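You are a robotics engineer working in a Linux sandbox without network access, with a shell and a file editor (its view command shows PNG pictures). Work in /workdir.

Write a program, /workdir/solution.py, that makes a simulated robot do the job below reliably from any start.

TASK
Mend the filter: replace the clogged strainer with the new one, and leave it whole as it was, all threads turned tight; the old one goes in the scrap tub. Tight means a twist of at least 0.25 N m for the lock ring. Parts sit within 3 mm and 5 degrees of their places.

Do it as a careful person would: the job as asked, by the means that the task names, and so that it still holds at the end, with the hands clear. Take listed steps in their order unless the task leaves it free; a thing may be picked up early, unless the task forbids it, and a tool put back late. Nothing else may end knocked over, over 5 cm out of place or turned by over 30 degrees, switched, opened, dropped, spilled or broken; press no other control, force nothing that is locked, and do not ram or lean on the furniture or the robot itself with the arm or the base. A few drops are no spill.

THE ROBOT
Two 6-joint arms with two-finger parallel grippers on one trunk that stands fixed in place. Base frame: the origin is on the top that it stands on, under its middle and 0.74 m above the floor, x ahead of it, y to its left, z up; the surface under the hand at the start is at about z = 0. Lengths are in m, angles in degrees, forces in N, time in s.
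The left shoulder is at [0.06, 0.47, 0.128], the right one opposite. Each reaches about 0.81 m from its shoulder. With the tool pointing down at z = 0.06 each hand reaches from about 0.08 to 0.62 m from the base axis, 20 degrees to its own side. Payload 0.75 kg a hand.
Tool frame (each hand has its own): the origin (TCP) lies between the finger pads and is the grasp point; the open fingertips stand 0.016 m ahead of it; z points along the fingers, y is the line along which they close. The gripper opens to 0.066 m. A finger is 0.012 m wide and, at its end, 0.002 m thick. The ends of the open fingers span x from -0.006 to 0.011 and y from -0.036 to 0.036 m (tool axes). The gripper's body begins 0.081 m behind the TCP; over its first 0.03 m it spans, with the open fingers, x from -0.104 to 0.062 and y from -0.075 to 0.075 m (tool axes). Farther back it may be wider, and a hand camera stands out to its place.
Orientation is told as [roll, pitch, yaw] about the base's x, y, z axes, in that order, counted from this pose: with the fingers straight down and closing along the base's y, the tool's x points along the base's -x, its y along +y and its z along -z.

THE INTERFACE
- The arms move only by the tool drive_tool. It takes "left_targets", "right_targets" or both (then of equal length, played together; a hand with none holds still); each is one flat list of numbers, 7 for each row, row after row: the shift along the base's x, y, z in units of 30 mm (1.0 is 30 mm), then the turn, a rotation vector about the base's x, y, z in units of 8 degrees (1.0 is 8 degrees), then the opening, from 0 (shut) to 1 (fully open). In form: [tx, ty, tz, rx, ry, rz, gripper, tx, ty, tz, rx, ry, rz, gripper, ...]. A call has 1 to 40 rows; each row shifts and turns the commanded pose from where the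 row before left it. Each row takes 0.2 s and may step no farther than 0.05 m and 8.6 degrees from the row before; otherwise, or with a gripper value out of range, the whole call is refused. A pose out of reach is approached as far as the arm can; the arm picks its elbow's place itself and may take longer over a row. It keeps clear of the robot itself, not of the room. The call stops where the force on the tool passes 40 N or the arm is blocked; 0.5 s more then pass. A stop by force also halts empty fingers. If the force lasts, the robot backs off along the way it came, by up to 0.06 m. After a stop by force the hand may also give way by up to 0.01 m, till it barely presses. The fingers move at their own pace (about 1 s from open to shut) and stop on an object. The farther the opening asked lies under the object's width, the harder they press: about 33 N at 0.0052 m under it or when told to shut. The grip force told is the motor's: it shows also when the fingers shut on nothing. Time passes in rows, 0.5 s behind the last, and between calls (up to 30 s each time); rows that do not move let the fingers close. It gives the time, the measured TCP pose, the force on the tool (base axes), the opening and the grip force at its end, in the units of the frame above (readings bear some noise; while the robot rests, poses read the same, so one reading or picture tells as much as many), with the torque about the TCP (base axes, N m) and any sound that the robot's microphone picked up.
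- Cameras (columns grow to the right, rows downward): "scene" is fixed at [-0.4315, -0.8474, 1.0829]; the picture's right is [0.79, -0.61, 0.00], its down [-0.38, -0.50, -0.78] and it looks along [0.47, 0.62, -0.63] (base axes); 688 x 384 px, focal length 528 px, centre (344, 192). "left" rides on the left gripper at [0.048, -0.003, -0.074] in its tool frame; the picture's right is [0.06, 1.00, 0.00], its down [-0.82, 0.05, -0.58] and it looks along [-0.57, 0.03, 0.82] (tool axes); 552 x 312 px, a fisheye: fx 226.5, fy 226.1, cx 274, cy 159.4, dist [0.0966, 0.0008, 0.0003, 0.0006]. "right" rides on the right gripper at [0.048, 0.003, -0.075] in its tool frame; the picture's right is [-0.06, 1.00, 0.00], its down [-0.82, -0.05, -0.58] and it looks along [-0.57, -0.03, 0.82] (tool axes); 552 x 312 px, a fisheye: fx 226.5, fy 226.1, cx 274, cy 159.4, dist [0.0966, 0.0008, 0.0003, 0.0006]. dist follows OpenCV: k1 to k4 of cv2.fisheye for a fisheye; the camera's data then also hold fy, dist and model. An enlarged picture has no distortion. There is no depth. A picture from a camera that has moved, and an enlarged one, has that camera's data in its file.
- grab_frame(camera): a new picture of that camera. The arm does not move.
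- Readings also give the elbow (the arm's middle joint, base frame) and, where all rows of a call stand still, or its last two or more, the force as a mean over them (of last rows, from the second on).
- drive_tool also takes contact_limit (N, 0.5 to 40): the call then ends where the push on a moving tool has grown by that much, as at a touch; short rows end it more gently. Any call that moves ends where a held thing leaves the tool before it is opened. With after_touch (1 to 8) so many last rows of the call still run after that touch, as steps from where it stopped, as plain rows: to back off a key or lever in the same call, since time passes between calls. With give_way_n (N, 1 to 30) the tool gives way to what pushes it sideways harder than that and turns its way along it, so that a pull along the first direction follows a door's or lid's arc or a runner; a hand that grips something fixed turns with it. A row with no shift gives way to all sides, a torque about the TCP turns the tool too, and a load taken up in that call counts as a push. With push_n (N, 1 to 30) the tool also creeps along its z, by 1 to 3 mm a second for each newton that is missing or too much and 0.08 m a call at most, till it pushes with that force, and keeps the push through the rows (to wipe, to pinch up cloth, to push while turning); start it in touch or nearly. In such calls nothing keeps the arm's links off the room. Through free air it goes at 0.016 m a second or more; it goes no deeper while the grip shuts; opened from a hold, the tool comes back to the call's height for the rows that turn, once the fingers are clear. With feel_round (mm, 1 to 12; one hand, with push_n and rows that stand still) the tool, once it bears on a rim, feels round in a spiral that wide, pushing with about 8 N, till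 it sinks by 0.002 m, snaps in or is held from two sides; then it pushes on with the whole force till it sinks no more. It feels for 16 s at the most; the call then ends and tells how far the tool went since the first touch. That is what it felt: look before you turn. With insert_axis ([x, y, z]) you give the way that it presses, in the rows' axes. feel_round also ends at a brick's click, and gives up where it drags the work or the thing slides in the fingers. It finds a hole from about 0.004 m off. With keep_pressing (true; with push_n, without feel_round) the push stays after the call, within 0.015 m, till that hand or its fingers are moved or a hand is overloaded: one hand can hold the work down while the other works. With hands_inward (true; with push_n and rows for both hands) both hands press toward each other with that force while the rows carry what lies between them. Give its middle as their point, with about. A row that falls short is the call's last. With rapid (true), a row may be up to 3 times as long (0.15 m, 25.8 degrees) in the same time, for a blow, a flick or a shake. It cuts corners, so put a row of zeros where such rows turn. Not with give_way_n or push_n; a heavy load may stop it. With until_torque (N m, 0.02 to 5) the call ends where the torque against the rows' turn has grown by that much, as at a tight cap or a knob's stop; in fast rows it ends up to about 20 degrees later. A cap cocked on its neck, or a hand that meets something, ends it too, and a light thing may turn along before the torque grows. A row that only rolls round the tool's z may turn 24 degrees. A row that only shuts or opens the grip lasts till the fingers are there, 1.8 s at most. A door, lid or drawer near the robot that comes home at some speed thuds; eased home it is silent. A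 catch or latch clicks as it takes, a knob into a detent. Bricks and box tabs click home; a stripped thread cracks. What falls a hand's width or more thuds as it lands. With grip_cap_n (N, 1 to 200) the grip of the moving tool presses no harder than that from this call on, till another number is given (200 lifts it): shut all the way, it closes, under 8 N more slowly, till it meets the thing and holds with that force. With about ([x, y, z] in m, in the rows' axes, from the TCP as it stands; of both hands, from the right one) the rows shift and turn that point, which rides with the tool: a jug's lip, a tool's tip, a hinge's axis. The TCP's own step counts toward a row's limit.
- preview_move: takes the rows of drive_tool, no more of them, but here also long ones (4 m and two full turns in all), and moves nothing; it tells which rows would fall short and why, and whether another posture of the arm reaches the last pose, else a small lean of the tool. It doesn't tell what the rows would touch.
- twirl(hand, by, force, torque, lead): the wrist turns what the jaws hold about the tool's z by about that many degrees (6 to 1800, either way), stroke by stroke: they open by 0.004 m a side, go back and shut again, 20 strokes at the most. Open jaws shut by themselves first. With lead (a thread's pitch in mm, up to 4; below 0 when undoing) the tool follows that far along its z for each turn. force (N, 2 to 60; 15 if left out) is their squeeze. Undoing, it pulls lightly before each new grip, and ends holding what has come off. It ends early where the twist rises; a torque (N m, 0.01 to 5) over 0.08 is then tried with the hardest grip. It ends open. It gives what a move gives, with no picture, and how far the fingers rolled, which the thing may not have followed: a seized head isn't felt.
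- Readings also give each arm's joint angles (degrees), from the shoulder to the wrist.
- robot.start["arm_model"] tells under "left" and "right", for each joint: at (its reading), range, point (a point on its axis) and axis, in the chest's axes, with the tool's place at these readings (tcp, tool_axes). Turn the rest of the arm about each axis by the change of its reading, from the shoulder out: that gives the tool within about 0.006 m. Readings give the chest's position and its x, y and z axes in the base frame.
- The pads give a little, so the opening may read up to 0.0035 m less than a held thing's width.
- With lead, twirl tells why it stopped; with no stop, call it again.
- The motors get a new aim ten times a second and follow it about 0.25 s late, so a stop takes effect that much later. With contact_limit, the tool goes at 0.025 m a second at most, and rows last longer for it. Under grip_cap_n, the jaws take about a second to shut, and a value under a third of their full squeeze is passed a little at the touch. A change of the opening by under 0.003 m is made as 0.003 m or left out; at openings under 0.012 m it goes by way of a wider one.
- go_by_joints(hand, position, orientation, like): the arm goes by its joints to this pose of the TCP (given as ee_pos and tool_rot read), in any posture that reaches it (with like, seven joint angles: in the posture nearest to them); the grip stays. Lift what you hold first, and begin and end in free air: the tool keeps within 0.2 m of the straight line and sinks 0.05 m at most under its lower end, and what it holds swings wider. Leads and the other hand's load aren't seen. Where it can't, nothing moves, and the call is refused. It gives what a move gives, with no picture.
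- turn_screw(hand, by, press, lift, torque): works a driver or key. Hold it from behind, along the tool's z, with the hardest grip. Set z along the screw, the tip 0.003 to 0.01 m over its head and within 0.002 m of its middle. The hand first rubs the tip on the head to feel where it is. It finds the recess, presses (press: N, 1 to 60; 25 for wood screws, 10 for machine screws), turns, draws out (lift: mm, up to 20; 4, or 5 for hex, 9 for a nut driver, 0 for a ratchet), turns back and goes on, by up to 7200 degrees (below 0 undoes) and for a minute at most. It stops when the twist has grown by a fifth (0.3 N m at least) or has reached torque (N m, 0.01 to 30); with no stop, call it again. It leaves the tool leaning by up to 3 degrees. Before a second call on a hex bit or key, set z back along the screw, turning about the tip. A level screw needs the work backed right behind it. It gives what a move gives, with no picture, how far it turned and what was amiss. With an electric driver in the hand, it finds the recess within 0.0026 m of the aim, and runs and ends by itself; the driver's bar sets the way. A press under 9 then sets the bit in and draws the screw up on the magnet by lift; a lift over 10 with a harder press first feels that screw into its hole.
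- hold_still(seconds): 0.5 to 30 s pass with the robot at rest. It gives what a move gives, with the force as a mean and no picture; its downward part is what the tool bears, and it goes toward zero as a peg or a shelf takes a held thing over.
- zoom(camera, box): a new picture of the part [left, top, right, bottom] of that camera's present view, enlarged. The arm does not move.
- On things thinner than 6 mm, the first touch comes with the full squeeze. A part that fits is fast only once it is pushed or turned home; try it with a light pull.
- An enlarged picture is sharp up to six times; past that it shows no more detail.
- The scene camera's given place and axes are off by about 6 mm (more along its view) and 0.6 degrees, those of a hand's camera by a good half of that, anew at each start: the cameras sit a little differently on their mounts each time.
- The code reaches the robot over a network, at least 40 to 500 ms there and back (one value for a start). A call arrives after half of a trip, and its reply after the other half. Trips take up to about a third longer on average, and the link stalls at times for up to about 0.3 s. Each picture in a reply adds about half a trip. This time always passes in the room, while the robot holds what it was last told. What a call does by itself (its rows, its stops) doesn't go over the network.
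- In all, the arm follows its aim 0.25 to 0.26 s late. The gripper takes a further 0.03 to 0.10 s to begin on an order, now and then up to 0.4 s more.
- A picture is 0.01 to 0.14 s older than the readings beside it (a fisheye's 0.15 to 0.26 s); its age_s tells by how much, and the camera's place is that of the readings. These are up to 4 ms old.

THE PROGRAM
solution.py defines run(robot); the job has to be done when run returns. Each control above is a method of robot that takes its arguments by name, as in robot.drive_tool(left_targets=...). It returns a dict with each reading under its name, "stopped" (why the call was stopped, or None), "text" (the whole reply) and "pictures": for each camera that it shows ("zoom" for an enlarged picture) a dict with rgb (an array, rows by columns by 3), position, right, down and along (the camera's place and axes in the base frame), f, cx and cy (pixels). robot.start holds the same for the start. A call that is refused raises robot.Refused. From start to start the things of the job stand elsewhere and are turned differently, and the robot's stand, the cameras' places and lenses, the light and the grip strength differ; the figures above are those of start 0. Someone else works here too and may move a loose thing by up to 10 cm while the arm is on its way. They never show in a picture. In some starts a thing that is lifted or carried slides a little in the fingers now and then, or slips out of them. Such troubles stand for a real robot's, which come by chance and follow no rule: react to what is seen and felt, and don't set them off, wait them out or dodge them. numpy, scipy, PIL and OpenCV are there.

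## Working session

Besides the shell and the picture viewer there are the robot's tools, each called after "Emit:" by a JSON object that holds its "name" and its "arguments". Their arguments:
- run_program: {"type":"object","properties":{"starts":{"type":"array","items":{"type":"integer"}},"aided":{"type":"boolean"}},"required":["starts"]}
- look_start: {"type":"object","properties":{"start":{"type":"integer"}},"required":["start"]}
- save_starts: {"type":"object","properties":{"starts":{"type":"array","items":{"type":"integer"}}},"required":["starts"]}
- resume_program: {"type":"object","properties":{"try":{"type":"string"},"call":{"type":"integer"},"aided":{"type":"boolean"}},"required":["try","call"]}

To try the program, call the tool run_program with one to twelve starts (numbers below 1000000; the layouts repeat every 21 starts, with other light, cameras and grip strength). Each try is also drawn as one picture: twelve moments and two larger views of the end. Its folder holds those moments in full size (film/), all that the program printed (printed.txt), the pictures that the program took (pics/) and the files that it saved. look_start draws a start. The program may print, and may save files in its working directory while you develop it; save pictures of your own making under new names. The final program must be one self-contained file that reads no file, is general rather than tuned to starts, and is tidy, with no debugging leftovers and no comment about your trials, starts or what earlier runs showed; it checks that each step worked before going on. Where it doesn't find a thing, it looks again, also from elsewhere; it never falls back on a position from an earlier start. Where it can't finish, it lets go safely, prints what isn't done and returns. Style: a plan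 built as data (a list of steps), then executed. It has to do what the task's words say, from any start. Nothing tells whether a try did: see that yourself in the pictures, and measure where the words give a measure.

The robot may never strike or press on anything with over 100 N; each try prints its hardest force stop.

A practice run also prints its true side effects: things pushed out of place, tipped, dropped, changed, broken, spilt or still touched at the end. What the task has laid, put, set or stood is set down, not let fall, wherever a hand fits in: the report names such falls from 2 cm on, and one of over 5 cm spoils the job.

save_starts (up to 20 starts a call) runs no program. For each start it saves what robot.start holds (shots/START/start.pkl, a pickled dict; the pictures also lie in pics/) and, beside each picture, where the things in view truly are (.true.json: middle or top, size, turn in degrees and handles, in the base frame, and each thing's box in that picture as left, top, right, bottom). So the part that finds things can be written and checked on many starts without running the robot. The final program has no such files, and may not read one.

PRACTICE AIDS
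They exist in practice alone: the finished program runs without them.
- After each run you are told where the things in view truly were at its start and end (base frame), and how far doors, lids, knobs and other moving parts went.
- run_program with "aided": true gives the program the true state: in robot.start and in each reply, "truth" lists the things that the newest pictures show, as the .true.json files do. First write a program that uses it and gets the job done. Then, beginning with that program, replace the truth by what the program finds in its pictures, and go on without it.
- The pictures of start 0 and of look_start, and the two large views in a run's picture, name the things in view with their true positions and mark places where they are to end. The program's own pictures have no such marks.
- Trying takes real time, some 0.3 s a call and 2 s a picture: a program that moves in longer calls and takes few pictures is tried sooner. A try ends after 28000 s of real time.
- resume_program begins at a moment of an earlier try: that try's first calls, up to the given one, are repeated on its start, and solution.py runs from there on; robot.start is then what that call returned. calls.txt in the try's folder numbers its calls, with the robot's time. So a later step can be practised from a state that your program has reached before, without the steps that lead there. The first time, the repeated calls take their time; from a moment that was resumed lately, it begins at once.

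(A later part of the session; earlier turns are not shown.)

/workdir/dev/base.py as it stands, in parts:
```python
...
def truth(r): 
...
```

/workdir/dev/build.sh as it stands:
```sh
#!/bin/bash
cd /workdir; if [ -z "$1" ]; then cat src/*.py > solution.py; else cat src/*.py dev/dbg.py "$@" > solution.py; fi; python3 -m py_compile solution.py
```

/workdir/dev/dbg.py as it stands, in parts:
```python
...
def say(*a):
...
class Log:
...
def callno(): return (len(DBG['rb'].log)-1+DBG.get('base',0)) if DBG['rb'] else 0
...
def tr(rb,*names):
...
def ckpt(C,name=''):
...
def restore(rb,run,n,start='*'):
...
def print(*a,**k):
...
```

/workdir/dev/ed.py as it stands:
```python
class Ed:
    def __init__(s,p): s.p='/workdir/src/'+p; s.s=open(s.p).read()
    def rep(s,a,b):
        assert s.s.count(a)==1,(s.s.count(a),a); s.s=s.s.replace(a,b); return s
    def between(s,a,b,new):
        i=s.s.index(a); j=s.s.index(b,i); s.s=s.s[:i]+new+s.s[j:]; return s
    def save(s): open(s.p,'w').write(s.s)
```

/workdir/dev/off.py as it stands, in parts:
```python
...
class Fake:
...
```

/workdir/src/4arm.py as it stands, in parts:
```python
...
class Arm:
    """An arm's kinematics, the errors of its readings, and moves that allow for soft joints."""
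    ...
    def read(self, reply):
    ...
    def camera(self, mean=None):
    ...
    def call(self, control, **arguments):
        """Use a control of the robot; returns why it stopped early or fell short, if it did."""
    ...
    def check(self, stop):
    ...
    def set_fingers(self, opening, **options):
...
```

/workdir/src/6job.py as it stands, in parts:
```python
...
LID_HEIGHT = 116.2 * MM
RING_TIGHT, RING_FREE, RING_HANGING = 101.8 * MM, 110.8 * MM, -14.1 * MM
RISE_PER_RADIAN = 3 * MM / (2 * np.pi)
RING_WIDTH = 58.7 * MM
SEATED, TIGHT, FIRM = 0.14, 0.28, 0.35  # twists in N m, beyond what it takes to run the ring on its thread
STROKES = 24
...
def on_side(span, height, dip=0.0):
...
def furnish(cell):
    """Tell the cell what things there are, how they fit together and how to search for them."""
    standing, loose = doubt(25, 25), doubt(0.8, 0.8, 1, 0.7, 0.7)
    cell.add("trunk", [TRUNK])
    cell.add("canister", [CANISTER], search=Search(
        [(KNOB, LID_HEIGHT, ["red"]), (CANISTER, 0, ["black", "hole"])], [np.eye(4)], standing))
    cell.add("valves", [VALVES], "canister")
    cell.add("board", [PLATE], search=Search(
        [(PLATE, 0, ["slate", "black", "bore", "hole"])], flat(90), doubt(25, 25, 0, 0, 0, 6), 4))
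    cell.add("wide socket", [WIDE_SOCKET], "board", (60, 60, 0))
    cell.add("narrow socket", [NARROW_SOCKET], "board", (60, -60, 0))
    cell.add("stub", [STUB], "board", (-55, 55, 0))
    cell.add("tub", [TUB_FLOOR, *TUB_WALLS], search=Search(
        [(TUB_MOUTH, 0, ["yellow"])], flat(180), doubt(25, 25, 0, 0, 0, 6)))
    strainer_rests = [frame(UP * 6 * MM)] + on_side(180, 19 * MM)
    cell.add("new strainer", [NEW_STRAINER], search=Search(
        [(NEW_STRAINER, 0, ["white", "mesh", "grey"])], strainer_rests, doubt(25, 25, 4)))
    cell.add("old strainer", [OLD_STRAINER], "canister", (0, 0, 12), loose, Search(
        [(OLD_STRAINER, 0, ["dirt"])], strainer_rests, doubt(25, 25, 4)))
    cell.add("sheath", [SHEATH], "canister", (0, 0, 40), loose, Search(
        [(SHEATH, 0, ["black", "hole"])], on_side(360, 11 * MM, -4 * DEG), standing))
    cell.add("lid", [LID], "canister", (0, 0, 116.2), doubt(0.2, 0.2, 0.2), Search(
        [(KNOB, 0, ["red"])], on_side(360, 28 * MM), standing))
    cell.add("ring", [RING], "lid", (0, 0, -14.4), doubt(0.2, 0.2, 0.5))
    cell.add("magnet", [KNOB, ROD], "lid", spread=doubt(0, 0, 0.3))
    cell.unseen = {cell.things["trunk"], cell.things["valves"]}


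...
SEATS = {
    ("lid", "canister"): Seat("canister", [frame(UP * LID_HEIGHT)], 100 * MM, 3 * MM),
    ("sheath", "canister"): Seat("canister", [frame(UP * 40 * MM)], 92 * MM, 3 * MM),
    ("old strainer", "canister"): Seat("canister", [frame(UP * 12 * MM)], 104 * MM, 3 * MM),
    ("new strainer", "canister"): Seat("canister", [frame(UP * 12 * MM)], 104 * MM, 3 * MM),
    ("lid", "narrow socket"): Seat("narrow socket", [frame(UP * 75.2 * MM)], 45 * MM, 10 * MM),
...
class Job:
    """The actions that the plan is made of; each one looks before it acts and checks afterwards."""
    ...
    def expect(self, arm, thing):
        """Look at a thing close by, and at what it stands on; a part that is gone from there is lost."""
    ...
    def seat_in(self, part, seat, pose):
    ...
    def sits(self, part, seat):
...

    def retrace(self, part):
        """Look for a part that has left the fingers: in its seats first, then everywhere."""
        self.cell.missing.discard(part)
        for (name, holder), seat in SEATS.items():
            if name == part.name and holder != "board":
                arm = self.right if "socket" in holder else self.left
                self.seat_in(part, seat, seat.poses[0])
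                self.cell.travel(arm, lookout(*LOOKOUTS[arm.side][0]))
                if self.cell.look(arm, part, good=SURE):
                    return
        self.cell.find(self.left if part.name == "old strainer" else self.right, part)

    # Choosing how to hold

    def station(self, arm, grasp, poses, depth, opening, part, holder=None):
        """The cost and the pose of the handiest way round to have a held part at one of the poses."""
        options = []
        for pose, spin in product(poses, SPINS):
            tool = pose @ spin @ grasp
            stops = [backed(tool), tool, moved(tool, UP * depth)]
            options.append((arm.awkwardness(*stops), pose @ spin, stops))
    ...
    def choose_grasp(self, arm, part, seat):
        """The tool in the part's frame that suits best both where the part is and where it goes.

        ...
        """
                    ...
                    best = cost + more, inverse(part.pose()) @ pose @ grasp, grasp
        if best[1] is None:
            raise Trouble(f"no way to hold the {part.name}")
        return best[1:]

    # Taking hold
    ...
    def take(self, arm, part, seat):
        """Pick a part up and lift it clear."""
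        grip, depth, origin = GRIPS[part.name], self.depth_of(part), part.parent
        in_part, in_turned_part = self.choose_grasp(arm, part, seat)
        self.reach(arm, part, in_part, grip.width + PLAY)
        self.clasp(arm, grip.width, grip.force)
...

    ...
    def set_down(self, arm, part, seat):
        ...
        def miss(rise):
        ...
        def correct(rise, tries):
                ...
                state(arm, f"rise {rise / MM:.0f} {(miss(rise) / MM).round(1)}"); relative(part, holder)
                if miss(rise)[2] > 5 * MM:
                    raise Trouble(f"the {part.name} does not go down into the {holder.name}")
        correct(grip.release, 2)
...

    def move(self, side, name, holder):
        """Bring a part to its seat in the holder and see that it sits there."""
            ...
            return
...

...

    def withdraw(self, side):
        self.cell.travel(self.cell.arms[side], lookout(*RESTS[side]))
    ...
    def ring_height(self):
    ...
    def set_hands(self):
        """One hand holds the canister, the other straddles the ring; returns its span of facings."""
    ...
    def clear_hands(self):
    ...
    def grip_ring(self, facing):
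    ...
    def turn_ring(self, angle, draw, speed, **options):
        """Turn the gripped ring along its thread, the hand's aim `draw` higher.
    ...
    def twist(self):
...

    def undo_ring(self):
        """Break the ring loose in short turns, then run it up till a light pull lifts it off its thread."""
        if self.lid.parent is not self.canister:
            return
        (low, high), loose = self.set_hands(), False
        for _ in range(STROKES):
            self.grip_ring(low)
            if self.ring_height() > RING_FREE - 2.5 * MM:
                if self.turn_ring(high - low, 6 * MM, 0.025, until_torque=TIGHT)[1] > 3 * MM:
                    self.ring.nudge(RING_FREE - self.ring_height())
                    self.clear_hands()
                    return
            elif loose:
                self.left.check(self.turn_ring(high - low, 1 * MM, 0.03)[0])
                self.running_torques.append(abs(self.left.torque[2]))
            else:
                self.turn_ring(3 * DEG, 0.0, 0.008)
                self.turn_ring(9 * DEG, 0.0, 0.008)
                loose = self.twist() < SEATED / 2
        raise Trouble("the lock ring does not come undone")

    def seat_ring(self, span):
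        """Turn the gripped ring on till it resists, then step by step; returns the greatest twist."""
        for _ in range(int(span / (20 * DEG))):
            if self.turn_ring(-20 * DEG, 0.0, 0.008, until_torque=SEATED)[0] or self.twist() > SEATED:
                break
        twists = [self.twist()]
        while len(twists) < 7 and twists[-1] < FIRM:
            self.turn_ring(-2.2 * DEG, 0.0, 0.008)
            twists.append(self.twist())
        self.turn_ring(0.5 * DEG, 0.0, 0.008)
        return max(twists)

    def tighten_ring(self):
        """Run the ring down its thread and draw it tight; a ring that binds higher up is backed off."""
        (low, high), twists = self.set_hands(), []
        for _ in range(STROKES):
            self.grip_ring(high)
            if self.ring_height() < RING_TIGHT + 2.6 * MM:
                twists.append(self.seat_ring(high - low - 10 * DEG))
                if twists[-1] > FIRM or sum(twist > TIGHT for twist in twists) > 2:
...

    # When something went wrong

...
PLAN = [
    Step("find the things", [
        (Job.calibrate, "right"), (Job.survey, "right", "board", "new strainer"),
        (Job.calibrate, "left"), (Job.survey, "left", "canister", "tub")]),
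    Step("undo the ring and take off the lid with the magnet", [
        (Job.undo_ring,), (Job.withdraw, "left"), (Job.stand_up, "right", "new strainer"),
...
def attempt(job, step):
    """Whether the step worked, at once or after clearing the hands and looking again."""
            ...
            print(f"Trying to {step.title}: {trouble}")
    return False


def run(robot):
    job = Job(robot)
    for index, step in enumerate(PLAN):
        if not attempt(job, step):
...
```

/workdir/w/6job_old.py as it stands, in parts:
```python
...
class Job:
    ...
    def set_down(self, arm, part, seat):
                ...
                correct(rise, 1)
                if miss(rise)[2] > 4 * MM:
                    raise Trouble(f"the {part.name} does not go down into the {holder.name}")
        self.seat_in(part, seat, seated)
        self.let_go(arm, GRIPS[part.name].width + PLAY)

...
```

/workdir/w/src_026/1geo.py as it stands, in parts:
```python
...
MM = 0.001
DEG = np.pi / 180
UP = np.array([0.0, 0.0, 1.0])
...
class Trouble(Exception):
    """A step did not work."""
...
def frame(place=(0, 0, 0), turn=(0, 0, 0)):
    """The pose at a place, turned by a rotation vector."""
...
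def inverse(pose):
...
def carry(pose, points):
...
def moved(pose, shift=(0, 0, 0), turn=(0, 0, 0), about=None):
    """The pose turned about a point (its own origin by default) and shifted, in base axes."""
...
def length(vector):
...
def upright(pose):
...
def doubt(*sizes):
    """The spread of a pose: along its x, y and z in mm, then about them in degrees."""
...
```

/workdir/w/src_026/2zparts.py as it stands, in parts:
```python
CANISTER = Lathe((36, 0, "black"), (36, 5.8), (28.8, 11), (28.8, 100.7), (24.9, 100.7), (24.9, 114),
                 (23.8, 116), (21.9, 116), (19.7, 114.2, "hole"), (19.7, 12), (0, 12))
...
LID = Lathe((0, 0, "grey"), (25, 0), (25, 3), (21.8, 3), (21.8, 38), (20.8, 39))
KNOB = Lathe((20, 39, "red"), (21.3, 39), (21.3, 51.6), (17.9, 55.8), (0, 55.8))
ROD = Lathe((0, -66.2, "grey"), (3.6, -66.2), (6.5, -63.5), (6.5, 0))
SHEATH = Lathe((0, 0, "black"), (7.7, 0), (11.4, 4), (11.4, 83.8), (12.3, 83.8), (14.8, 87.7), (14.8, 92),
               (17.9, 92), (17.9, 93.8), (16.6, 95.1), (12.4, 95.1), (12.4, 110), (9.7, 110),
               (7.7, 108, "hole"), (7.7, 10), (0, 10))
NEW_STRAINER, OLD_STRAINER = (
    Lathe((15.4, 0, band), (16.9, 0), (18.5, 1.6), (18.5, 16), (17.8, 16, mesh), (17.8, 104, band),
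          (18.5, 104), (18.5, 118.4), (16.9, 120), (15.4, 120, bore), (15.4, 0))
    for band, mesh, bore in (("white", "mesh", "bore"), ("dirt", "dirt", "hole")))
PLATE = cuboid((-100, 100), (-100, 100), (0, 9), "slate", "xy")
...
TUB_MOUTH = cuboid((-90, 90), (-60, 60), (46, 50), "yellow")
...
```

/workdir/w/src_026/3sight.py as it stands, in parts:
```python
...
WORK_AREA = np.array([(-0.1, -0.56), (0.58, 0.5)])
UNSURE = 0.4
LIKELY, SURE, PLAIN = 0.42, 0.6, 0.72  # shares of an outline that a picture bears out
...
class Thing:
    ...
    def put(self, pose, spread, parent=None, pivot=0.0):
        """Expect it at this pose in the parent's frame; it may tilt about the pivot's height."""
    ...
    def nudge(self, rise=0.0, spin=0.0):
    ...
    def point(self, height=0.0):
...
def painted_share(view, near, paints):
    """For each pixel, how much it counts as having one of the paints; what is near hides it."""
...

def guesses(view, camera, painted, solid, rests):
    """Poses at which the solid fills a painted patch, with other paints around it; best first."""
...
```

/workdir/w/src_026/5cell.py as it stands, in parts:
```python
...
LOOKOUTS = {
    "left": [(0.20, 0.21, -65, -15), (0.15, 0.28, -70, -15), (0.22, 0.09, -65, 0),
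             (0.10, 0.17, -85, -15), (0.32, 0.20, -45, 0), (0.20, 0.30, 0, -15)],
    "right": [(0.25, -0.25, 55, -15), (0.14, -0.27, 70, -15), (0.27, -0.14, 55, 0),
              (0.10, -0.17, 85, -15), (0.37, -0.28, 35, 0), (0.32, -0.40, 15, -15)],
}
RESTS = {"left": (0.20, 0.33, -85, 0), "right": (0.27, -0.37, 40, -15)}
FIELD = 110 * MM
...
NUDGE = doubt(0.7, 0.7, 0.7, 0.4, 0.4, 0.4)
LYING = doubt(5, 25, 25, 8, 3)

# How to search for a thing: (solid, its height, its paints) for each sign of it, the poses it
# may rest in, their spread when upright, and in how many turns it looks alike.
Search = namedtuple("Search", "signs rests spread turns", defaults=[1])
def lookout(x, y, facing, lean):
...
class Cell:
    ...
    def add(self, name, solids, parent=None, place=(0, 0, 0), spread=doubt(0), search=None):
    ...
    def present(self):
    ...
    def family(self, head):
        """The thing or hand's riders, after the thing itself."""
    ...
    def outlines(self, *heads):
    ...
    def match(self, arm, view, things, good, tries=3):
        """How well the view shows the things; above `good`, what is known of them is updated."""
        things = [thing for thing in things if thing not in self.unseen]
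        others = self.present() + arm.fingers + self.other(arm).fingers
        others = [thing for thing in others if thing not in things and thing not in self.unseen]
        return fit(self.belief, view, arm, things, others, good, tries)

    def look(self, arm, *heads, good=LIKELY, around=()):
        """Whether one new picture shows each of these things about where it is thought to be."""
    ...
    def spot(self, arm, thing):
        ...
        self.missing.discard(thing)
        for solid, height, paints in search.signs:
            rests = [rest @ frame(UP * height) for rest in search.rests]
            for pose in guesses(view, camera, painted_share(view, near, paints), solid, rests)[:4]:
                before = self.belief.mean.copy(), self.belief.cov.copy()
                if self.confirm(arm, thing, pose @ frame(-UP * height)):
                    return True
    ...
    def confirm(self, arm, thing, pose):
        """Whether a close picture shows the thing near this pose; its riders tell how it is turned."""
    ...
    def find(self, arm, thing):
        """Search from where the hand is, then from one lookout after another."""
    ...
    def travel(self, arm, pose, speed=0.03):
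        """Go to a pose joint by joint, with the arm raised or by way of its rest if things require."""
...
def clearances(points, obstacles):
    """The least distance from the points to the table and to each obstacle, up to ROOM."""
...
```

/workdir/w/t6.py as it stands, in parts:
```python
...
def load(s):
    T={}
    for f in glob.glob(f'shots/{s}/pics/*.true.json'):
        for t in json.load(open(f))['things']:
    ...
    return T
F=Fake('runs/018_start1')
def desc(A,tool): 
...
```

```bash
cd /workdir && grep -h "turned 139\|turned 140" runs/028_start18/out.txt | sed -n 6,11p | cut -c1-150; grep -h -B1 "twist 0.[45]" runs/028_start*/out.txt | cut -c1-120
cd dev && python3 - <<'E'
from ed import Ed
e=Ed('6job.py')
e.between('    def undo_ring(self','    # When something went wrong','''    def undo_ring(self):
        """Break the ring loose in short turns, then run it up till a light pull lifts it off its thread."""
        if self.lid.parent is not self.canister:
            return
        (low, high), loose = self.set_hands(), False
        for _ in range(STROKES):
            self.grip_ring(low)
            if self.ring_height() > RING_FREE - 2.5 * MM:
                if self.turn_ring(high - low, 8 * MM, 0.025, until_torque=BINDING)[1] > 3.5 * MM:
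                    self.ring.nudge(RING_FREE - self.ring_height())
                    self.clear_hands()
                    return
            elif loose:
                self.left.check(self.turn_ring(high - low, 1 * MM, 0.03)[0])
                self.running_torques.append(abs(self.left.torque[2]))
            else:
                self.turn_ring(12 * DEG, 0.0, 0.008)
                loose = self.twist() < SEATED
        raise Trouble("the lock ring does not come undone")

    def seat_ring(self, span):
        """Turn the gripped ring on in steps, small ones once it resists; returns the greatest twist.

        Fingers that slip roll off the ring, so only a few small steps are made in one grip.
        """
        twists = [0.0]
        while span > 0 and twists[-1] < FIRM and sum(twist > SEATED for twist in twists) < 7:
            step = 2.2 * DEG if max(twists[-3:]) > SEATED else 6 * DEG
            self.turn_ring(-step, 0.0, 0.015)
            twists.append(self.twist())
            span -= step
        return max(twists)

    def tighten_ring(self):
        """Run the ring down its thread and draw it tight; a ring that binds higher up is backed off."""
        (low, high), twists, stops = self.set_hands(), [], [None]
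        for _ in range(STROKES):
            self.grip_ring(high)
            owed = (self.ring_height() - RING_NEARLY_TIGHT) / RISE_PER_RADIAN
            if owed < 45 * DEG:
                twists.append(self.seat_ring(high - low))
                if twists[-1] > FIRM or sum(twist > TIGHT for twist in twists) > 2:
                    self.clear_hands()
                    return
            else:
                stops.append(self.turn_ring(-min(owed, high - low), -1 * MM, 0.025, until_torque=BINDING)[0])
                if all(stops[-2:]):
                    self.grip_ring(low)
                    self.turn_ring(high - low, 3 * MM, 0.025, until_torque=BINDING)
        raise Trouble("the lock ring does not get tight")

''')
e.rep('SEATED, TIGHT, FIRM = 0.14, 0.28, 0.35  # twists in N m, beyond what it takes to run the ring on its thread','# Twists in N m, beyond what it takes to run the ring along its thread.\nSEATED, TIGHT, FIRM, BINDING = 0.1, 0.28, 0.36, 0.45')
e.rep('RING_TIGHT, RING_FREE, RING_HANGING = 101.8 * MM, 110.8 * MM, -14.1 * MM','RING_NEARLY_TIGHT, RING_FREE, RING_HANGING = 103.1 * MM, 110.8 * MM, -14.1 * MM')
e.rep('''                if miss(rise)[2] > 5 * MM:
                    raise''','''                if miss(rise)[2] > 4 * MM:
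                    correct(rise, 1)
                if miss(rise)[2] > 5 * MM:
                    raise''')
e.between('    def retrace(self','    # Choosing how','''    def retrace(self, part):
        """Look for a lost part: in its seats first, then everywhere."""
        for (name, holder), seat in SEATS.items():
            if name == part.name and holder != "board":
                arm = self.right if "socket" in holder else self.left
                self.cell.travel(arm, lookout(*LOOKOUTS[arm.side][0]))
                self.seat_in(part, seat, seat.poses[0])
                self.cell.missing.discard(part)
                if self.cell.look(arm, part, good=SURE):
                    return
                self.cell.missing.add(part)
        self.cell.find(self.left if part.name == "old strainer" else self.right, part)

''')
e.save()
E
cd /workdir; cat > dev/full.py <<'E'
RESUME=None   # (run, call, start)
STOP=99
TRIES=5
DROP={}   # part -> share of the carrying path at which the fingers open
JUST=False
DBG['rec']=True
exec(open('/workdir/dev/cfg.py').read()) if False else None
#CFG
_follow=Arm.follow
def _f(self,path):
    J=DBG.get('J'); held=J.cell.family(self)[:1] if J else []
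    if held and held[0].name in DROP and len(path)>8:
        share=DROP.pop(held[0].name); _follow(self,path[:max(1,int(share*len(path)))])
        say('DROP',held[0].name,(held[0].point()*1e3).round()); self.set_fingers(self.opening+0.012); self.set_fingers(0.0); self.call('hold_still',seconds=3)
        say('   landed',' | '.join(f"{n} {(np.array(t['centre'])*1e3).round().astype(int)} y{t['yaw']:.0f} t{t['tilt']}" for n,t in DBG['rb'].truth.items() if n not in('leaflet','plug')))
        raise Trouble('dropped on purpose')
    return _follow(self,path)
Arm.follow=_f
def run(robot):
    rb=Log(robot); DBG['rb']=rb
    try:
        if RESUME: J,first=restore(rb,*RESUME)
        else: J,first=Job(rb),0
        DBG['J']=J
        for i,step in list(enumerate(PLAN))[first:STOP]:
            say('==',i,step.title,'call',callno()); ckpt((J,i))
            ok=attempt(J,step); tr(rb,'canister','lid','ring','magnet','strainer')
            if not ok: print('GAVE UP',i); break
        else: print('DONE'); ckpt((J,STOP))
    except Exception: say(traceback.format_exc()); print('CRASH')
    finally: rb.save()
E
sed -i '/if False else None/d' dev/full.py
cat > dev/cfg.sh <<'E'
#!/bin/bash
# cfg.sh "python statements" : build the debug runner with these settings
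cd /workdir; python3 - "$1" <<'P'
import sys
open('w/run.py','w').write(open('dev/full.py').read().replace('#CFG',sys.argv[1]))
P
dev/build.sh w/run.py
E
chmod +x dev/cfg.sh
grep -h "^==" runs/028_start3/out.txt | tr '\n' ';'; dev/cfg.sh 'RESUME=(28,318,3);DROP={"lid":.5};STOP=7;TRIES=1'; grep CKPT runs/028_start3/out.txt | tr '\n' ';'
```

```text
[107] turned 139.5 rose 1.0 twist -0.03 R 0.02 left p [246.   12.8 128.7] miss [-1.   2.1 -1.1] [-0.3  0.3 -0.4] F [ 1.5 -3.6 -0.6] T [-0.04  0.06 -0.
[116] turned 139.5 rose 1.3 twist -0.04 R 0.03 left p [246.3  12.5 131.1] miss [-0.2  1.7 -5.6] [ 0.3  0.3 -0.6] F [ 2.7 -6.2 -2.7] T [ 0.01 -0.15 -0.
[123] turned 139.3 rose 3.7 twist -0.06 R -0.06 left p [245.1  12.  133.9] miss [-0.9  0.5 -3.2] [-0.7  0.5 -0.5] F [ 1.5 -4.1 -0.1] T [ 0.04  0.03 -0
[131] turned 139.7 rose 3.5 twist -0.05 R -0.04 left p [245.1  13.  133.9] miss [-0.3  1.4 -3.7] [-0.3  0.4 -0.2] F [ 3.1 -5.2  0.6] T [ 0.09  0.06 -0
[140] turned 139.7 rose 6.5 twist -0.01 R -0.03 left p [243.3  13.8 137.6] miss [-0.4  0.3 -0.7] [-0.5  0.1 -0.3] F [ 2.9 -3.6 -0.4] T [ 0.07  0.   -0
[455] turned 139.9 rose 1.3 twist -0.01 R -0.02 left p [239.6   8.  130.4] miss [-0.6 -0.3 -2.8] [-0.1  0.7 -0.1] F [ 1.3 -4.  -5.1] T [-0.25 -0.28 -0
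[638] turned -19.4 rose -0.1 twist 0.00 R 0.02 left p [247.1  67.  124.4] miss [-0.7  0.2  0. ] [0.  0.1 0.7] F [-2.8  3
[640] turned -18.2 rose 0.1 twist 0.55 R -0.43 left p [246.3  65.8 124.6] miss [-1.6 -0.7  0.4] [-0.3  0.3  1.8] F [-3.4
--
[591] turned -19.5 rose 0.1 twist 0.01 R -0.05 left p [242.5   5.4 123.6] miss [ 0.2 -0.2  0.2] [-0.  -0.1  0.6] F [-2.2
[593] turned -18.0 rose -0.2 twist 0.49 R -0.55 left p [243.8   3.8 123.6] miss [ 1.4 -0.7  0.1] [-0.3 -0.7  1.7] F [-0.
--
[576] turned -1.4 rose -0.0 twist 0.23 R -0.26 left p [290.2  64.  121.9] miss [0.8 0.3 0. ] [-0.1  0.   0.8] F [-1.9  2
[577] turned -1.2 rose -0.0 twist 0.42 R -0.43 left p [290.   63.6 121.9] miss [-0.3 -0.3  0. ] [-0.1  0.   1. ] F [-1.6
--
[472] gripped, ring 102.7 left p [254.4  61.5 121.7] miss [ 0.1  0.7 -1. ] [ 0.  -0.   0.2] F [ 1.2 -4.1 -0.1] T [ 0.09 
[474] turned -18.2 rose -0.0 twist 0.45 R -0.51 left p [256.   61.1 121.6] miss [ 0.8 -0.1  0.1] [0.2 0.2 1.7] F [-1.9  
== 0 find the things call 0;== 1 undo the ring and take off the lid with the magnet call 20;== 2 take out the sheath call 156;== 3 lay the clogged strainer in the tub call 191;== 4 put the new strainer in call 233;== 5 put the sheath back call 275;== 6 put the lid back with the magnet call 309;== 7 tighten the ring call 345;== 8 clear the hands call 479;CKPT  call 0;CKPT  call 20;CKPT  call 156;CKPT  call 191;CKPT  call 233;CKPT  call 275;CKPT  call 309;CKPT  call 345;CKPT  call 479;CKPT  call 486;
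```

```bash
cd /workdir; dev/cfg.sh 'RESUME=(28,309,3);DROP={"lid":.5};STOP=7;TRIES=1'
```

```text
(no output)
```

Emit:
{"name": "resume_program", "arguments": {"try": "028_start3", "call": 309, "aided": true}}

```text
start 3: the program ran to its end; ended at 465 s after 15 calls; force stops 0; side effects: none; picture: runs/029_start3/film.png
truly, at the start (base frame, m): filter canister middle [0.257, 0.055, 0.058], turned -93.0 degrees; strainer middle [0.124, -0.248, 0.069], turned -157.0 degrees; filter lid middle [0.257, 0.055, 0.136], turned -93.0 degrees; lock ring middle [0.257, 0.055, 0.112], turned -93.0 degrees; red magnet middle [0.257, 0.055, 0.111], turned -93.0 degrees; scrap tub top [0.169, 0.248, 0.004], turned -82.0 degrees; leaflet middle [0.436, 0.415, 0.133], turned -81.0 degrees; scrap tub middle [0.169, 0.248, 0.025], turned -82.0 degrees; plug middle [0.592, -0.66, 0.134], turned -90.0 degrees; service board middle [0.191, -0.229, 0.027], turned -66.0 degrees
truly, at the end (base frame, m): filter canister middle [0.25, 0.054, 0.058], turned -92.0 degrees; strainer middle [0.251, 0.055, 0.072], turned 173.0 degrees; magnet sheath middle [0.251, 0.054, 0.095], turned -97.0 degrees; filter lid middle [0.268, -0.198, 0.035], turned 136.0 degrees; lock ring middle [0.256, -0.207, 0.038], turned -53.0 degrees; red magnet middle [0.287, -0.182, 0.033], turned 136.0 degrees; clogged strainer middle [0.179, 0.257, 0.022], turned -174.0 degrees; scrap tub top [0.169, 0.248, 0.004], turned -82.0 degrees; service board middle [0.19, -0.23, 0.027], turned -65.0 degrees; scrap tub middle [0.169, 0.248, 0.025], turned -82.0 degrees; leaflet middle [0.436, 0.415, 0.133], turned -81.0 degrees
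Trying to put the lid back with the magnet: dropped on purpose
GAVE UP 6
```

```bash
cd /workdir; grep "DROP\|landed\|#" runs/029_start3/out.txt; dev/cfg.sh 'RESUME=(28,309,3);DROP={"lid":.25};STOP=7;TRIES=1'
```

```text
DROP lid [ 291. -141.  221.]
   # 322 drive_tool None ['heard: thud']
   landed filter canister [250  54  58] y-92 t0 | strainer [251  55  72] y173 t0 | filter lid [ 268 -198   35] y136 t85 | lock ring [ 256 -207   38] y-53 t90 | red magnet [ 287 -182   33] y136 t85 | scrap tub [169 248  25] y-82 t0 | service board [ 190 -230   27] y-65 t0 | magnet sheath [251  54  95] y-97 t0 | clogged strainer [179 257  22] y-174 t90
```

Emit:
{"name": "resume_program", "arguments": {"try": "028_start3", "call": 309, "aided": true}}

```text
start 3: the program ran to its end; ended at 464 s after 14 calls; force stops 0; side effects: none; picture: runs/030_start3/film.png
truly, at the start (base frame, m): filter canister middle [0.257, 0.055, 0.058], turned -93.0 degrees; strainer middle [0.124, -0.248, 0.069], turned -157.0 degrees; filter lid middle [0.257, 0.055, 0.136], turned -93.0 degrees; lock ring middle [0.257, 0.055, 0.112], turned -93.0 degrees; red magnet middle [0.257, 0.055, 0.111], turned -93.0 degrees; scrap tub top [0.169, 0.248, 0.004], turned -82.0 degrees; leaflet middle [0.436, 0.415, 0.133], turned -81.0 degrees; scrap tub middle [0.169, 0.248, 0.025], turned -82.0 degrees; plug middle [0.592, -0.66, 0.134], turned -90.0 degrees; service board middle [0.191, -0.229, 0.027], turned -66.0 degrees
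truly, at the end (base frame, m): filter canister middle [0.25, 0.054, 0.058], turned -92.0 degrees; strainer middle [0.251, 0.055, 0.072], turned 173.0 degrees; magnet sheath middle [0.251, 0.054, 0.095], turned -97.0 degrees; filter lid middle [0.19, -0.218, 0.035], turned -89.0 degrees; lock ring middle [0.207, -0.203, 0.04], turned 142.0 degrees; red magnet middle [0.209, -0.202, 0.039], turned -89.0 degrees; clogged strainer middle [0.179, 0.257, 0.022], turned -174.0 degrees; scrap tub top [0.169, 0.248, 0.004], turned -82.0 degrees; service board middle [0.19, -0.229, 0.027], turned -65.0 degrees; scrap tub middle [0.169, 0.248, 0.025], turned -82.0 degrees; leaflet middle [0.436, 0.415, 0.133], turned -81.0 degrees
Trying to put the lid back with the magnet: dropped on purpose
GAVE UP 6
```

```bash
cd /workdir; grep "DROP\|landed\|#" runs/030_start3/out.txt; dev/cfg.sh 'RESUME=(28,309,3);DROP={"lid":.95};STOP=7;TRIES=1'
```

```text
DROP lid [ 279. -237.  179.]
   # 321 drive_tool None ['heard: thud']
   landed filter canister [250  54  58] y-92 t0 | strainer [251  55  72] y173 t0 | filter lid [ 190 -218   35] y-89 t99 | lock ring [ 207 -203   40] y142 t99 | red magnet [ 209 -202   39] y-89 t99 | scrap tub [169 248  25] y-82 t0 | service board [ 190 -229   27] y-65 t0 | magnet sheath [251  54  95] y-97 t0 | clogged strainer [179 257  22] y-174 t90
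```

Emit:
{"name": "resume_program", "arguments": {"try": "028_start3", "call": 309, "aided": true}}

```text
start 3: the program ran to its end; ended at 469 s after 17 calls; force stops 0; side effects: none; picture: runs/031_start3/film.png
truly, at the start (base frame, m): filter canister middle [0.257, 0.055, 0.058], turned -93.0 degrees; strainer middle [0.124, -0.248, 0.069], turned -157.0 degrees; filter lid middle [0.257, 0.055, 0.136], turned -93.0 degrees; lock ring middle [0.257, 0.055, 0.112], turned -93.0 degrees; red magnet middle [0.257, 0.055, 0.111], turned -93.0 degrees; scrap tub top [0.169, 0.248, 0.004], turned -82.0 degrees; leaflet middle [0.436, 0.415, 0.133], turned -81.0 degrees; scrap tub middle [0.169, 0.248, 0.025], turned -82.0 degrees; plug middle [0.592, -0.66, 0.134], turned -90.0 degrees; service board middle [0.191, -0.229, 0.027], turned -66.0 degrees
truly, at the end (base frame, m): filter canister middle [0.25, 0.055, 0.058], turned -91.0 degrees; strainer middle [0.25, 0.054, 0.072], turned 179.0 degrees; magnet sheath middle [0.25, 0.054, 0.095], turned -94.0 degrees; filter lid middle [0.25, 0.055, 0.136], turned -98.0 degrees; lock ring middle [0.25, 0.055, 0.121], turned -53.0 degrees; red magnet middle [0.25, 0.055, 0.111], turned -98.0 degrees; clogged strainer middle [0.179, 0.257, 0.022], turned -174.0 degrees; scrap tub top [0.169, 0.248, 0.004], turned -82.0 degrees; scrap tub middle [0.169, 0.248, 0.025], turned -82.0 degrees; leaflet middle [0.436, 0.415, 0.133], turned -81.0 degrees; service board middle [0.19, -0.229, 0.027], turned -65.0 degrees
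Trying to put the lid back with the magnet: dropped on purpose
GAVE UP 6
```

```bash
cd /workdir; grep "DROP\|landed\|#" runs/031_start3/out.txt
```

```text
DROP lid [254.  51. 250.]
   landed filter canister [250  55  58] y-91 t0 | strainer [250  54  72] y179 t0 | filter lid [250  55 136] y-98 t0 | lock ring [250  55 121] y-53 t0 | red magnet [250  55 111] y-98 t0 | scrap tub [169 248  25] y-82 t0 | service board [ 190 -229   27] y-65 t0 | magnet sheath [250  54  95] y-94 t0 | clogged strainer [179 257  22] y-174 t90
```

```bash
cd /workdir && cat w/t4.py; cd dev && python3 - <<'E'
from ed import Ed
e=Ed('3sight.py')
i=e.s.index('def guesses(')
e.s=e.s[:i]+'''def filling(view, camera, painted, solid, pose, shifts):
    """For each shift of a pose, how much more of the paint lies within the solid than around it."""
    middle, half = solid.box.mean(0), np.ptp(solid.box, axis=0) / 2
    inside = middle + half * list(product(*[np.linspace(-0.92, 0.92, 5) if size > 40 * MM
                                            else (-0.6, 0, 0.6) for size in half]))
    square = np.array([step[:2] / np.abs(step).max() for step in map(level, np.arange(24) * 15 * DEG)])
    around = middle + square @ np.diag(half + 7 * MM)[np.abs(pose[2, :3]) < 0.7]
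    spots = shifts[:, None] + carry(pose, np.vstack([inside, around]))
    pixels = view.pixels(carry(inverse(camera), spots.reshape(-1, 3))).astype(np.float32)
    share = cv2.remap(painted, pixels.reshape(len(shifts), -1, 2), None, cv2.INTER_LINEAR, borderValue=UNSURE)
    return share[:, :len(inside)].mean(1) - share[:, len(inside):].mean(1)


def guesses(view, camera, marks, rests):
    """Poses at which the marks (solid, its height, where its paint shows) fit the view; best first."""
    solid, height, painted = marks[0]
    rays = view.rays(np.argwhere(painted[::2, ::2] > 0.6)[:, ::-1] * 2) @ camera[:3, :3].T
    floor = camera[:3, 3] - rays * camera[2, 3] / np.minimum(rays[:, 2:], -1e-3)
    rays = rays[((floor[:, :2] > WORK_AREA[0]) & (floor[:, :2] < WORK_AREA[1])).all(1) & (rays[:, 2] < -0.55)]
    rays, found, kept = rays[::len(rays) // 1500 + 1], [], []
    for rest in rests if len(rays) else ():
        centre = carry(rest, solid.box.mean(0) + UP * height)
        places = camera[:3, 3] + rays * (centre[2] - camera[2, 3]) / rays[:, 2:]
        score = np.mean([filling(view, camera, shown, shape, rest @ frame(UP * rise), places - centre)
                         for shape, rise, shown in marks], axis=0)
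        found += [(score[i], places[i], moved(rest, places[i] - centre)) for i in np.argsort(-score)[:60]]
    apart = np.ptp(solid.box, axis=0).max() / 2
    for score, place, pose in sorted(found, key=lambda guess: -guess[0]):
        if score > 0.3 and all(length(place - other) > apart or pose[:3, 2] @ rival[:3, 2] < 0.3
                               for other, rival in kept):
            kept.append((place, pose))
    return [pose for _, pose in kept]
'''
e.save()
e=Ed('5cell.py')
e.between('        for solid, height, paints in search.signs:','                before =','''        for sign in search.signs:
            marks = [(solid, height, painted_share(view, near, paints)) for solid, height, paints in sign]
            for pose in guesses(view, camera, marks, search.rests)[:4]:
''')
e.rep('self.confirm(arm, thing, pose @ frame(-UP * height))','self.confirm(arm, thing, pose)')
e.rep('''# How to search for a thing: (solid, its height, its paints) for each sign of it, the poses it
# may rest in, their spread when upright, and in how many turns it looks alike.''','''# How to search for a thing: its signs, each a list of (solid, its height, its paints), the poses
# it may rest in, their spread when upright, and in how many turns it looks alike.''')
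e.rep('''                return False
        return self.match(arm, view, [thing] + riders, SURE) > SURE
''','''                return False
        elif riders and self.match(arm, view, [thing] + riders, LIKELY) > LIKELY:
            for rider in riders:
                self.match(arm, view, [rider], SURE, 6)
        return self.match(arm, view, [thing] + riders, SURE) > SURE
''')
e.rep('LYING = doubt(5, 25, 25, 8, 3)','LYING = doubt(6, 25, 25, 8, 5)')
e.rep('"right": (0.27, -0.37, 40, -15)','"right": (0.25, -0.34, 90, 0)')
e.rep('''        things = [thing for thing in things if thing not in self.unseen]
''','''        things = [thing for thing in things if thing not in self.unseen]
        if not things:
            return 0.0
''')
e.save()
e=Ed('6job.py')
e.rep('[(KNOB, LID_HEIGHT, ["red"]), (CANISTER, 0, ["black", "hole"])]','[[(KNOB, LID_HEIGHT, ["red"])], [(CANISTER, 0, ["black", "hole"])]]')
e.rep('[(PLATE, 0, ["slate", "black", "bore", "hole"])]','[[(PLATE, 0, ["slate", "black", "bore", "hole"])]]')
e.rep('[(TUB_MOUTH, 0, ["yellow"])]','[[(TUB_MOUTH, 0, ["yellow"])]]')
e.rep('[(NEW_STRAINER, 0, ["white", "mesh", "grey"])]','[[(NEW_STRAINER, 0, ["white", "mesh", "grey"])]]')
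e.rep('[(OLD_STRAINER, 0, ["dirt"])]','[[(OLD_STRAINER, 0, ["dirt"])]]')
e.rep('[(SHEATH, 0, ["black", "hole"])], on_side(360, 11 * MM, -4 * DEG)','[[(SHEATH, 0, ["black", "hole"])]], on_side(360, 15 * MM, -4 * DEG)')
e.rep('''        [(KNOB, 0, ["red"])], on_side(360, 28 * MM), standing))''','''        [[(KNOB, 0, ["red"]), (LID, 0, ["blue", "grey", "mesh", "bore"]), (ROD, 0, ["grey", "mesh", "white"])]],
        on_side(360, 32 * MM), standing))''')
e.rep('''                self.cell.missing.add(part)
        self.cell.find(''','''                self.cell.missing.add(part)
        if part is self.lid:
            self.ring.put(frame(), doubt(0.5, 0.5, 16), part)
        self.cell.find(''')
e.rep('''        if best[1] is None:
            raise Trouble(f"no way to hold the {part.name}")
        return best[1:]
''','''        return best[1:] if best[0] < np.inf else None
''')
e.rep('''        in_part, in_turned_part = self.choose_grasp(arm, part, seat)
''','''        grasp = self.choose_grasp(arm, part, seat)
        if not grasp:
            raise Trouble(f"no way to hold the {part.name}")
        in_part, in_turned_part = grasp
''')
e.between('    def move(self','    def withdraw','''    def bring(self, arm, part, seat):
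        """Bring a part to a seat and see that it sits there."""
        if part.parent is not arm:
            self.take(arm, part, seat)
        self.set_down(arm, part, seat)
        self.expect(arm, part)
        if not self.sits(part, seat):
            raise Trouble(f"the {part.name} does not sit right in the {seat.holder}")

    def move(self, side, name, holder):
        """Move a part; one that has strayed out of the hand's reach, the other hand puts in the canister."""
        arm, part, seat = self.cell.arms[side], self.things[name], SEATS[name, holder]
        helper, strayed = self.cell.other(arm), part.parent is None and not self.sits(part, seat)
        if part.parent is helper or strayed and not self.choose_grasp(arm, part, seat):
            self.withdraw(side)
            self.bring(helper, part, SEATS[name, "canister"])
            self.withdraw(helper.side)
        if not self.sits(part, seat):
            self.bring(arm, part, seat)

    def stand_up(self, side, name):
        """Stand a lying strainer on the board, where it can be taken from above."""
        arm, part, seat = self.cell.arms[side], self.things[name], SEATS[name, "board"]
        lying = part.parent is None and not upright(part.pose())
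        if part.parent is arm or lying and self.choose_grasp(arm, part, seat):
            self.bring(arm, part, seat)

''')
e.save()
E
cd /workdir; cat > w/t8.py <<'E'
# planner on random lying poses
import sys; sys.path.insert(0,'dev'); sys.path.insert(0,'w')
from off import *
def load(s):
    T={}
    for f in glob.glob(f'shots/{s}/pics/*.true.json'):
        for t in json.load(open(f))['things']:
            if 'centre' in t: T[t['name']]=t
    return T
F=Fake('runs/018_start1'); name=sys.argv[1]; rng=np.random.default_rng(1); res=[]
for s in range(20):
    T=load(s); J=Job(F); C=J.cell; th=J.things; C.missing=set()
    c=T.get('filter canister',T.get('red magnet')); th['canister'].put(frame([*c['centre'][:2],0]),doubt(1,1))
    b=T['service board']; th['board'].put(frame([*b['centre'][:2],0],UP*(b['yaw']+90)*DEG),doubt(1,1))
    b=T['scrap tub']; th['tub'].put(frame([*b['centre'][:2],0],UP*(b['yaw'])*DEG),doubt(1,1))
    def seat(n,h): J.seat_in(th[n],SEATS[n,h],SEATS[n,h].poses[0])
    seat('old strainer','tub'); seat('new strainer','canister'); seat('lid','narrow socket')
    if 'strainer' in name: seat('sheath','wide socket')
    part=th[name]; a=th['canister'].point(); b=th[{'lid':'narrow socket','sheath':'wide socket','new strainer':'board','old strainer':'tub'}[name]].point()
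    k=0
    while k<3:
        p=a+rng.random()*(b-a)+np.r_[rng.normal(0,.06,2),0]; h={'lid':.028,'sheath':.015}.get(name,.019)
        pose=frame(p+UP*h,UP*rng.random()*6.283)@frame(turn=(0,np.pi/2,0))@frame(-UP*(0 if name=='lid' else .06))
        part.put(pose,LYING)
        own=carry(inverse(th['board'].pose()),C.outlines(part))
        if (np.abs(own[:,:2]).max(1)<.1).any(): part.put(moved(pose,UP*.009),LYING)
        obs=[(t.solids,inverse(t.pose())) for t in C.present() if t not in C.family(part) and t.name not in('board','valves')]
        if clearances(C.outlines(part),obs)[1:].min()<0: continue
        k+=1; first,second=(J.left,J.right) if name=='old strainer' else (J.right,J.left)
        r='1' if J.choose_grasp(first,part,SEATS[name,'tub' if name=='old strainer' else 'canister']) else '2' if J.choose_grasp(second,part,SEATS[name,'canister']) else '-'
        v='v' if clearances(C.outlines(part),[(th['valves'].solids,inverse(th['valves'].pose()))])[1]<0 else ''
        res.append(r+v)
print(name,' '.join(res), {k:sum(r[0]==k for r in res) for k in '12-'})
E
(python3 w/t8.py lid; python3 w/t8.py "old strainer") & (python3 w/t8.py sheath;  python3 w/t8.py "new strainer"); wait
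```

```text
import sys,glob,cv2,json; sys.path.insert(0,'dev')
from off import *
# offline search test: zooms are cut out of the fisheye frame (no real enlargement)
def fakezoom(pic,box):
    v=View(pic); c=np.array([[(box[0]+box[2])/2,(box[1]+box[3])/2]]); h=max(box[2]-box[0],box[3]-box[1])/2
    r=v.rays(np.vstack([c-h,c+h])); p=r[:,:2]/r[:,2:]; half=np.ptp(p,axis=0).max()/2; f=min(276/half,450); m=p.mean(0)
    q=dict(pic); q.update(f=f,fy=f,cx=276-m[0]*f,cy=276-m[1]*f,model=None)
    g=np.mgrid[0:552,0:552].T.reshape(-1,2); z=View({**q,'rgb':np.zeros((552,552,3),np.uint8)})
    px=v.pixels(z.rays(g)).astype(np.float32).reshape(552,552,2); q['rgb']=cv2.remap(pic['rgb'],px,None,cv2.INTER_CUBIC); return q
for s in map(int,sys.argv[1:]):
    F=Fake(f'runs/018_start{s}'); C=Cell(F); furnish(C); T=C.things
    F.grab_frame=lambda camera:{'pictures':{camera:F.cur}}; F.zoom=lambda camera,box:{'pictures':{'zoom':fakezoom(F.cur,box)}}
    for k,names in ((0,['board','new strainer']),(2,['canister','tub'])):
        sh=F.shots[k]; A=C.arms[sh['h']]; A.read(sh['r']); F.cur=loadpic(sh['file'])
        C.match(A,View(loadpic(F.shots[k+1]['file'])),A.fingers,0.7,6)
        for n in names:
            t=time.time(); ok=C.spot(A,T[n]); tt=F.truth[{'board':'service board','new strainer':'strainer','canister':'filter canister','tub':'scrap tub'}[n]]
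            P=T[n].pose(); print(s,n,ok,'err',((T[n].point(T[n].box[:,2].mean())-tt['centre'])*1e3).round(),'yaw',round(heading(P[:3,0])/DEG),tt['yaw'],'up',P[2,2].round(1),tt['tilt'],f'{time.time()-t:.1f}s')
mont(DBG['ims'][-24:],'w/b.png',6,276,276)
lid 1 1 1 -v 1 1 1 1 1 1v 1 1 2v 1 1v 1 1 1 - - 1 1 -v 1 1 1 1 -v 1 1v 1 -v -v 1 -v 1 1 1 -v 1 - -v 1v 1v -v 1v - 1 1 1v 1 1 -v -v 1 1v 1v 1 1 -v {'1': 43, '2': 1, '-': 16}
sheath 1 -v 1 - 1v -v - 1 1 1 1 -v 1 1 1 -v 1 1 -v 1 - 1 1 - 1 1 1 -v 1 1 -v -v 1 - 1 1 1v 1 -v 1 1 1 -v 1 - 2 -v -v - 1 1 1 -v -v 1v 1 1v -v - -v {'1': 35, '2': 1, '-': 24}
old strainer 1 1 -v -v 1v 1v 1v 1 -v 1v 1 1v -v -v 1v 1v 1v 1v 1 1v 1v 1 1v 1 1v 1v 1v 1v 1 1v 1 1v -v 1v 1v 1 -v 1 1 2v 1v 1 1 1 1 1v 1 1v 1v 1v 1v - 1v 1 -v 1v - 1 -v 1 {'1': 48, '2': 1, '-': 11}
new strainer 1 1v 1 1 1 1 1 1 1 1 1v 1v 1 -v 1 - 1 1v 1 1 1 1 1 1v 1 1v 1 1 1 1v 1v 1 1 1 -v 1 1 1 1 1 1 1 1 1v 1 1v 1v 1 1v 1v 1v 1 1 -v 1 -v 1 1 1 -v {'1': 54, '2': 0, '-': 6}
```

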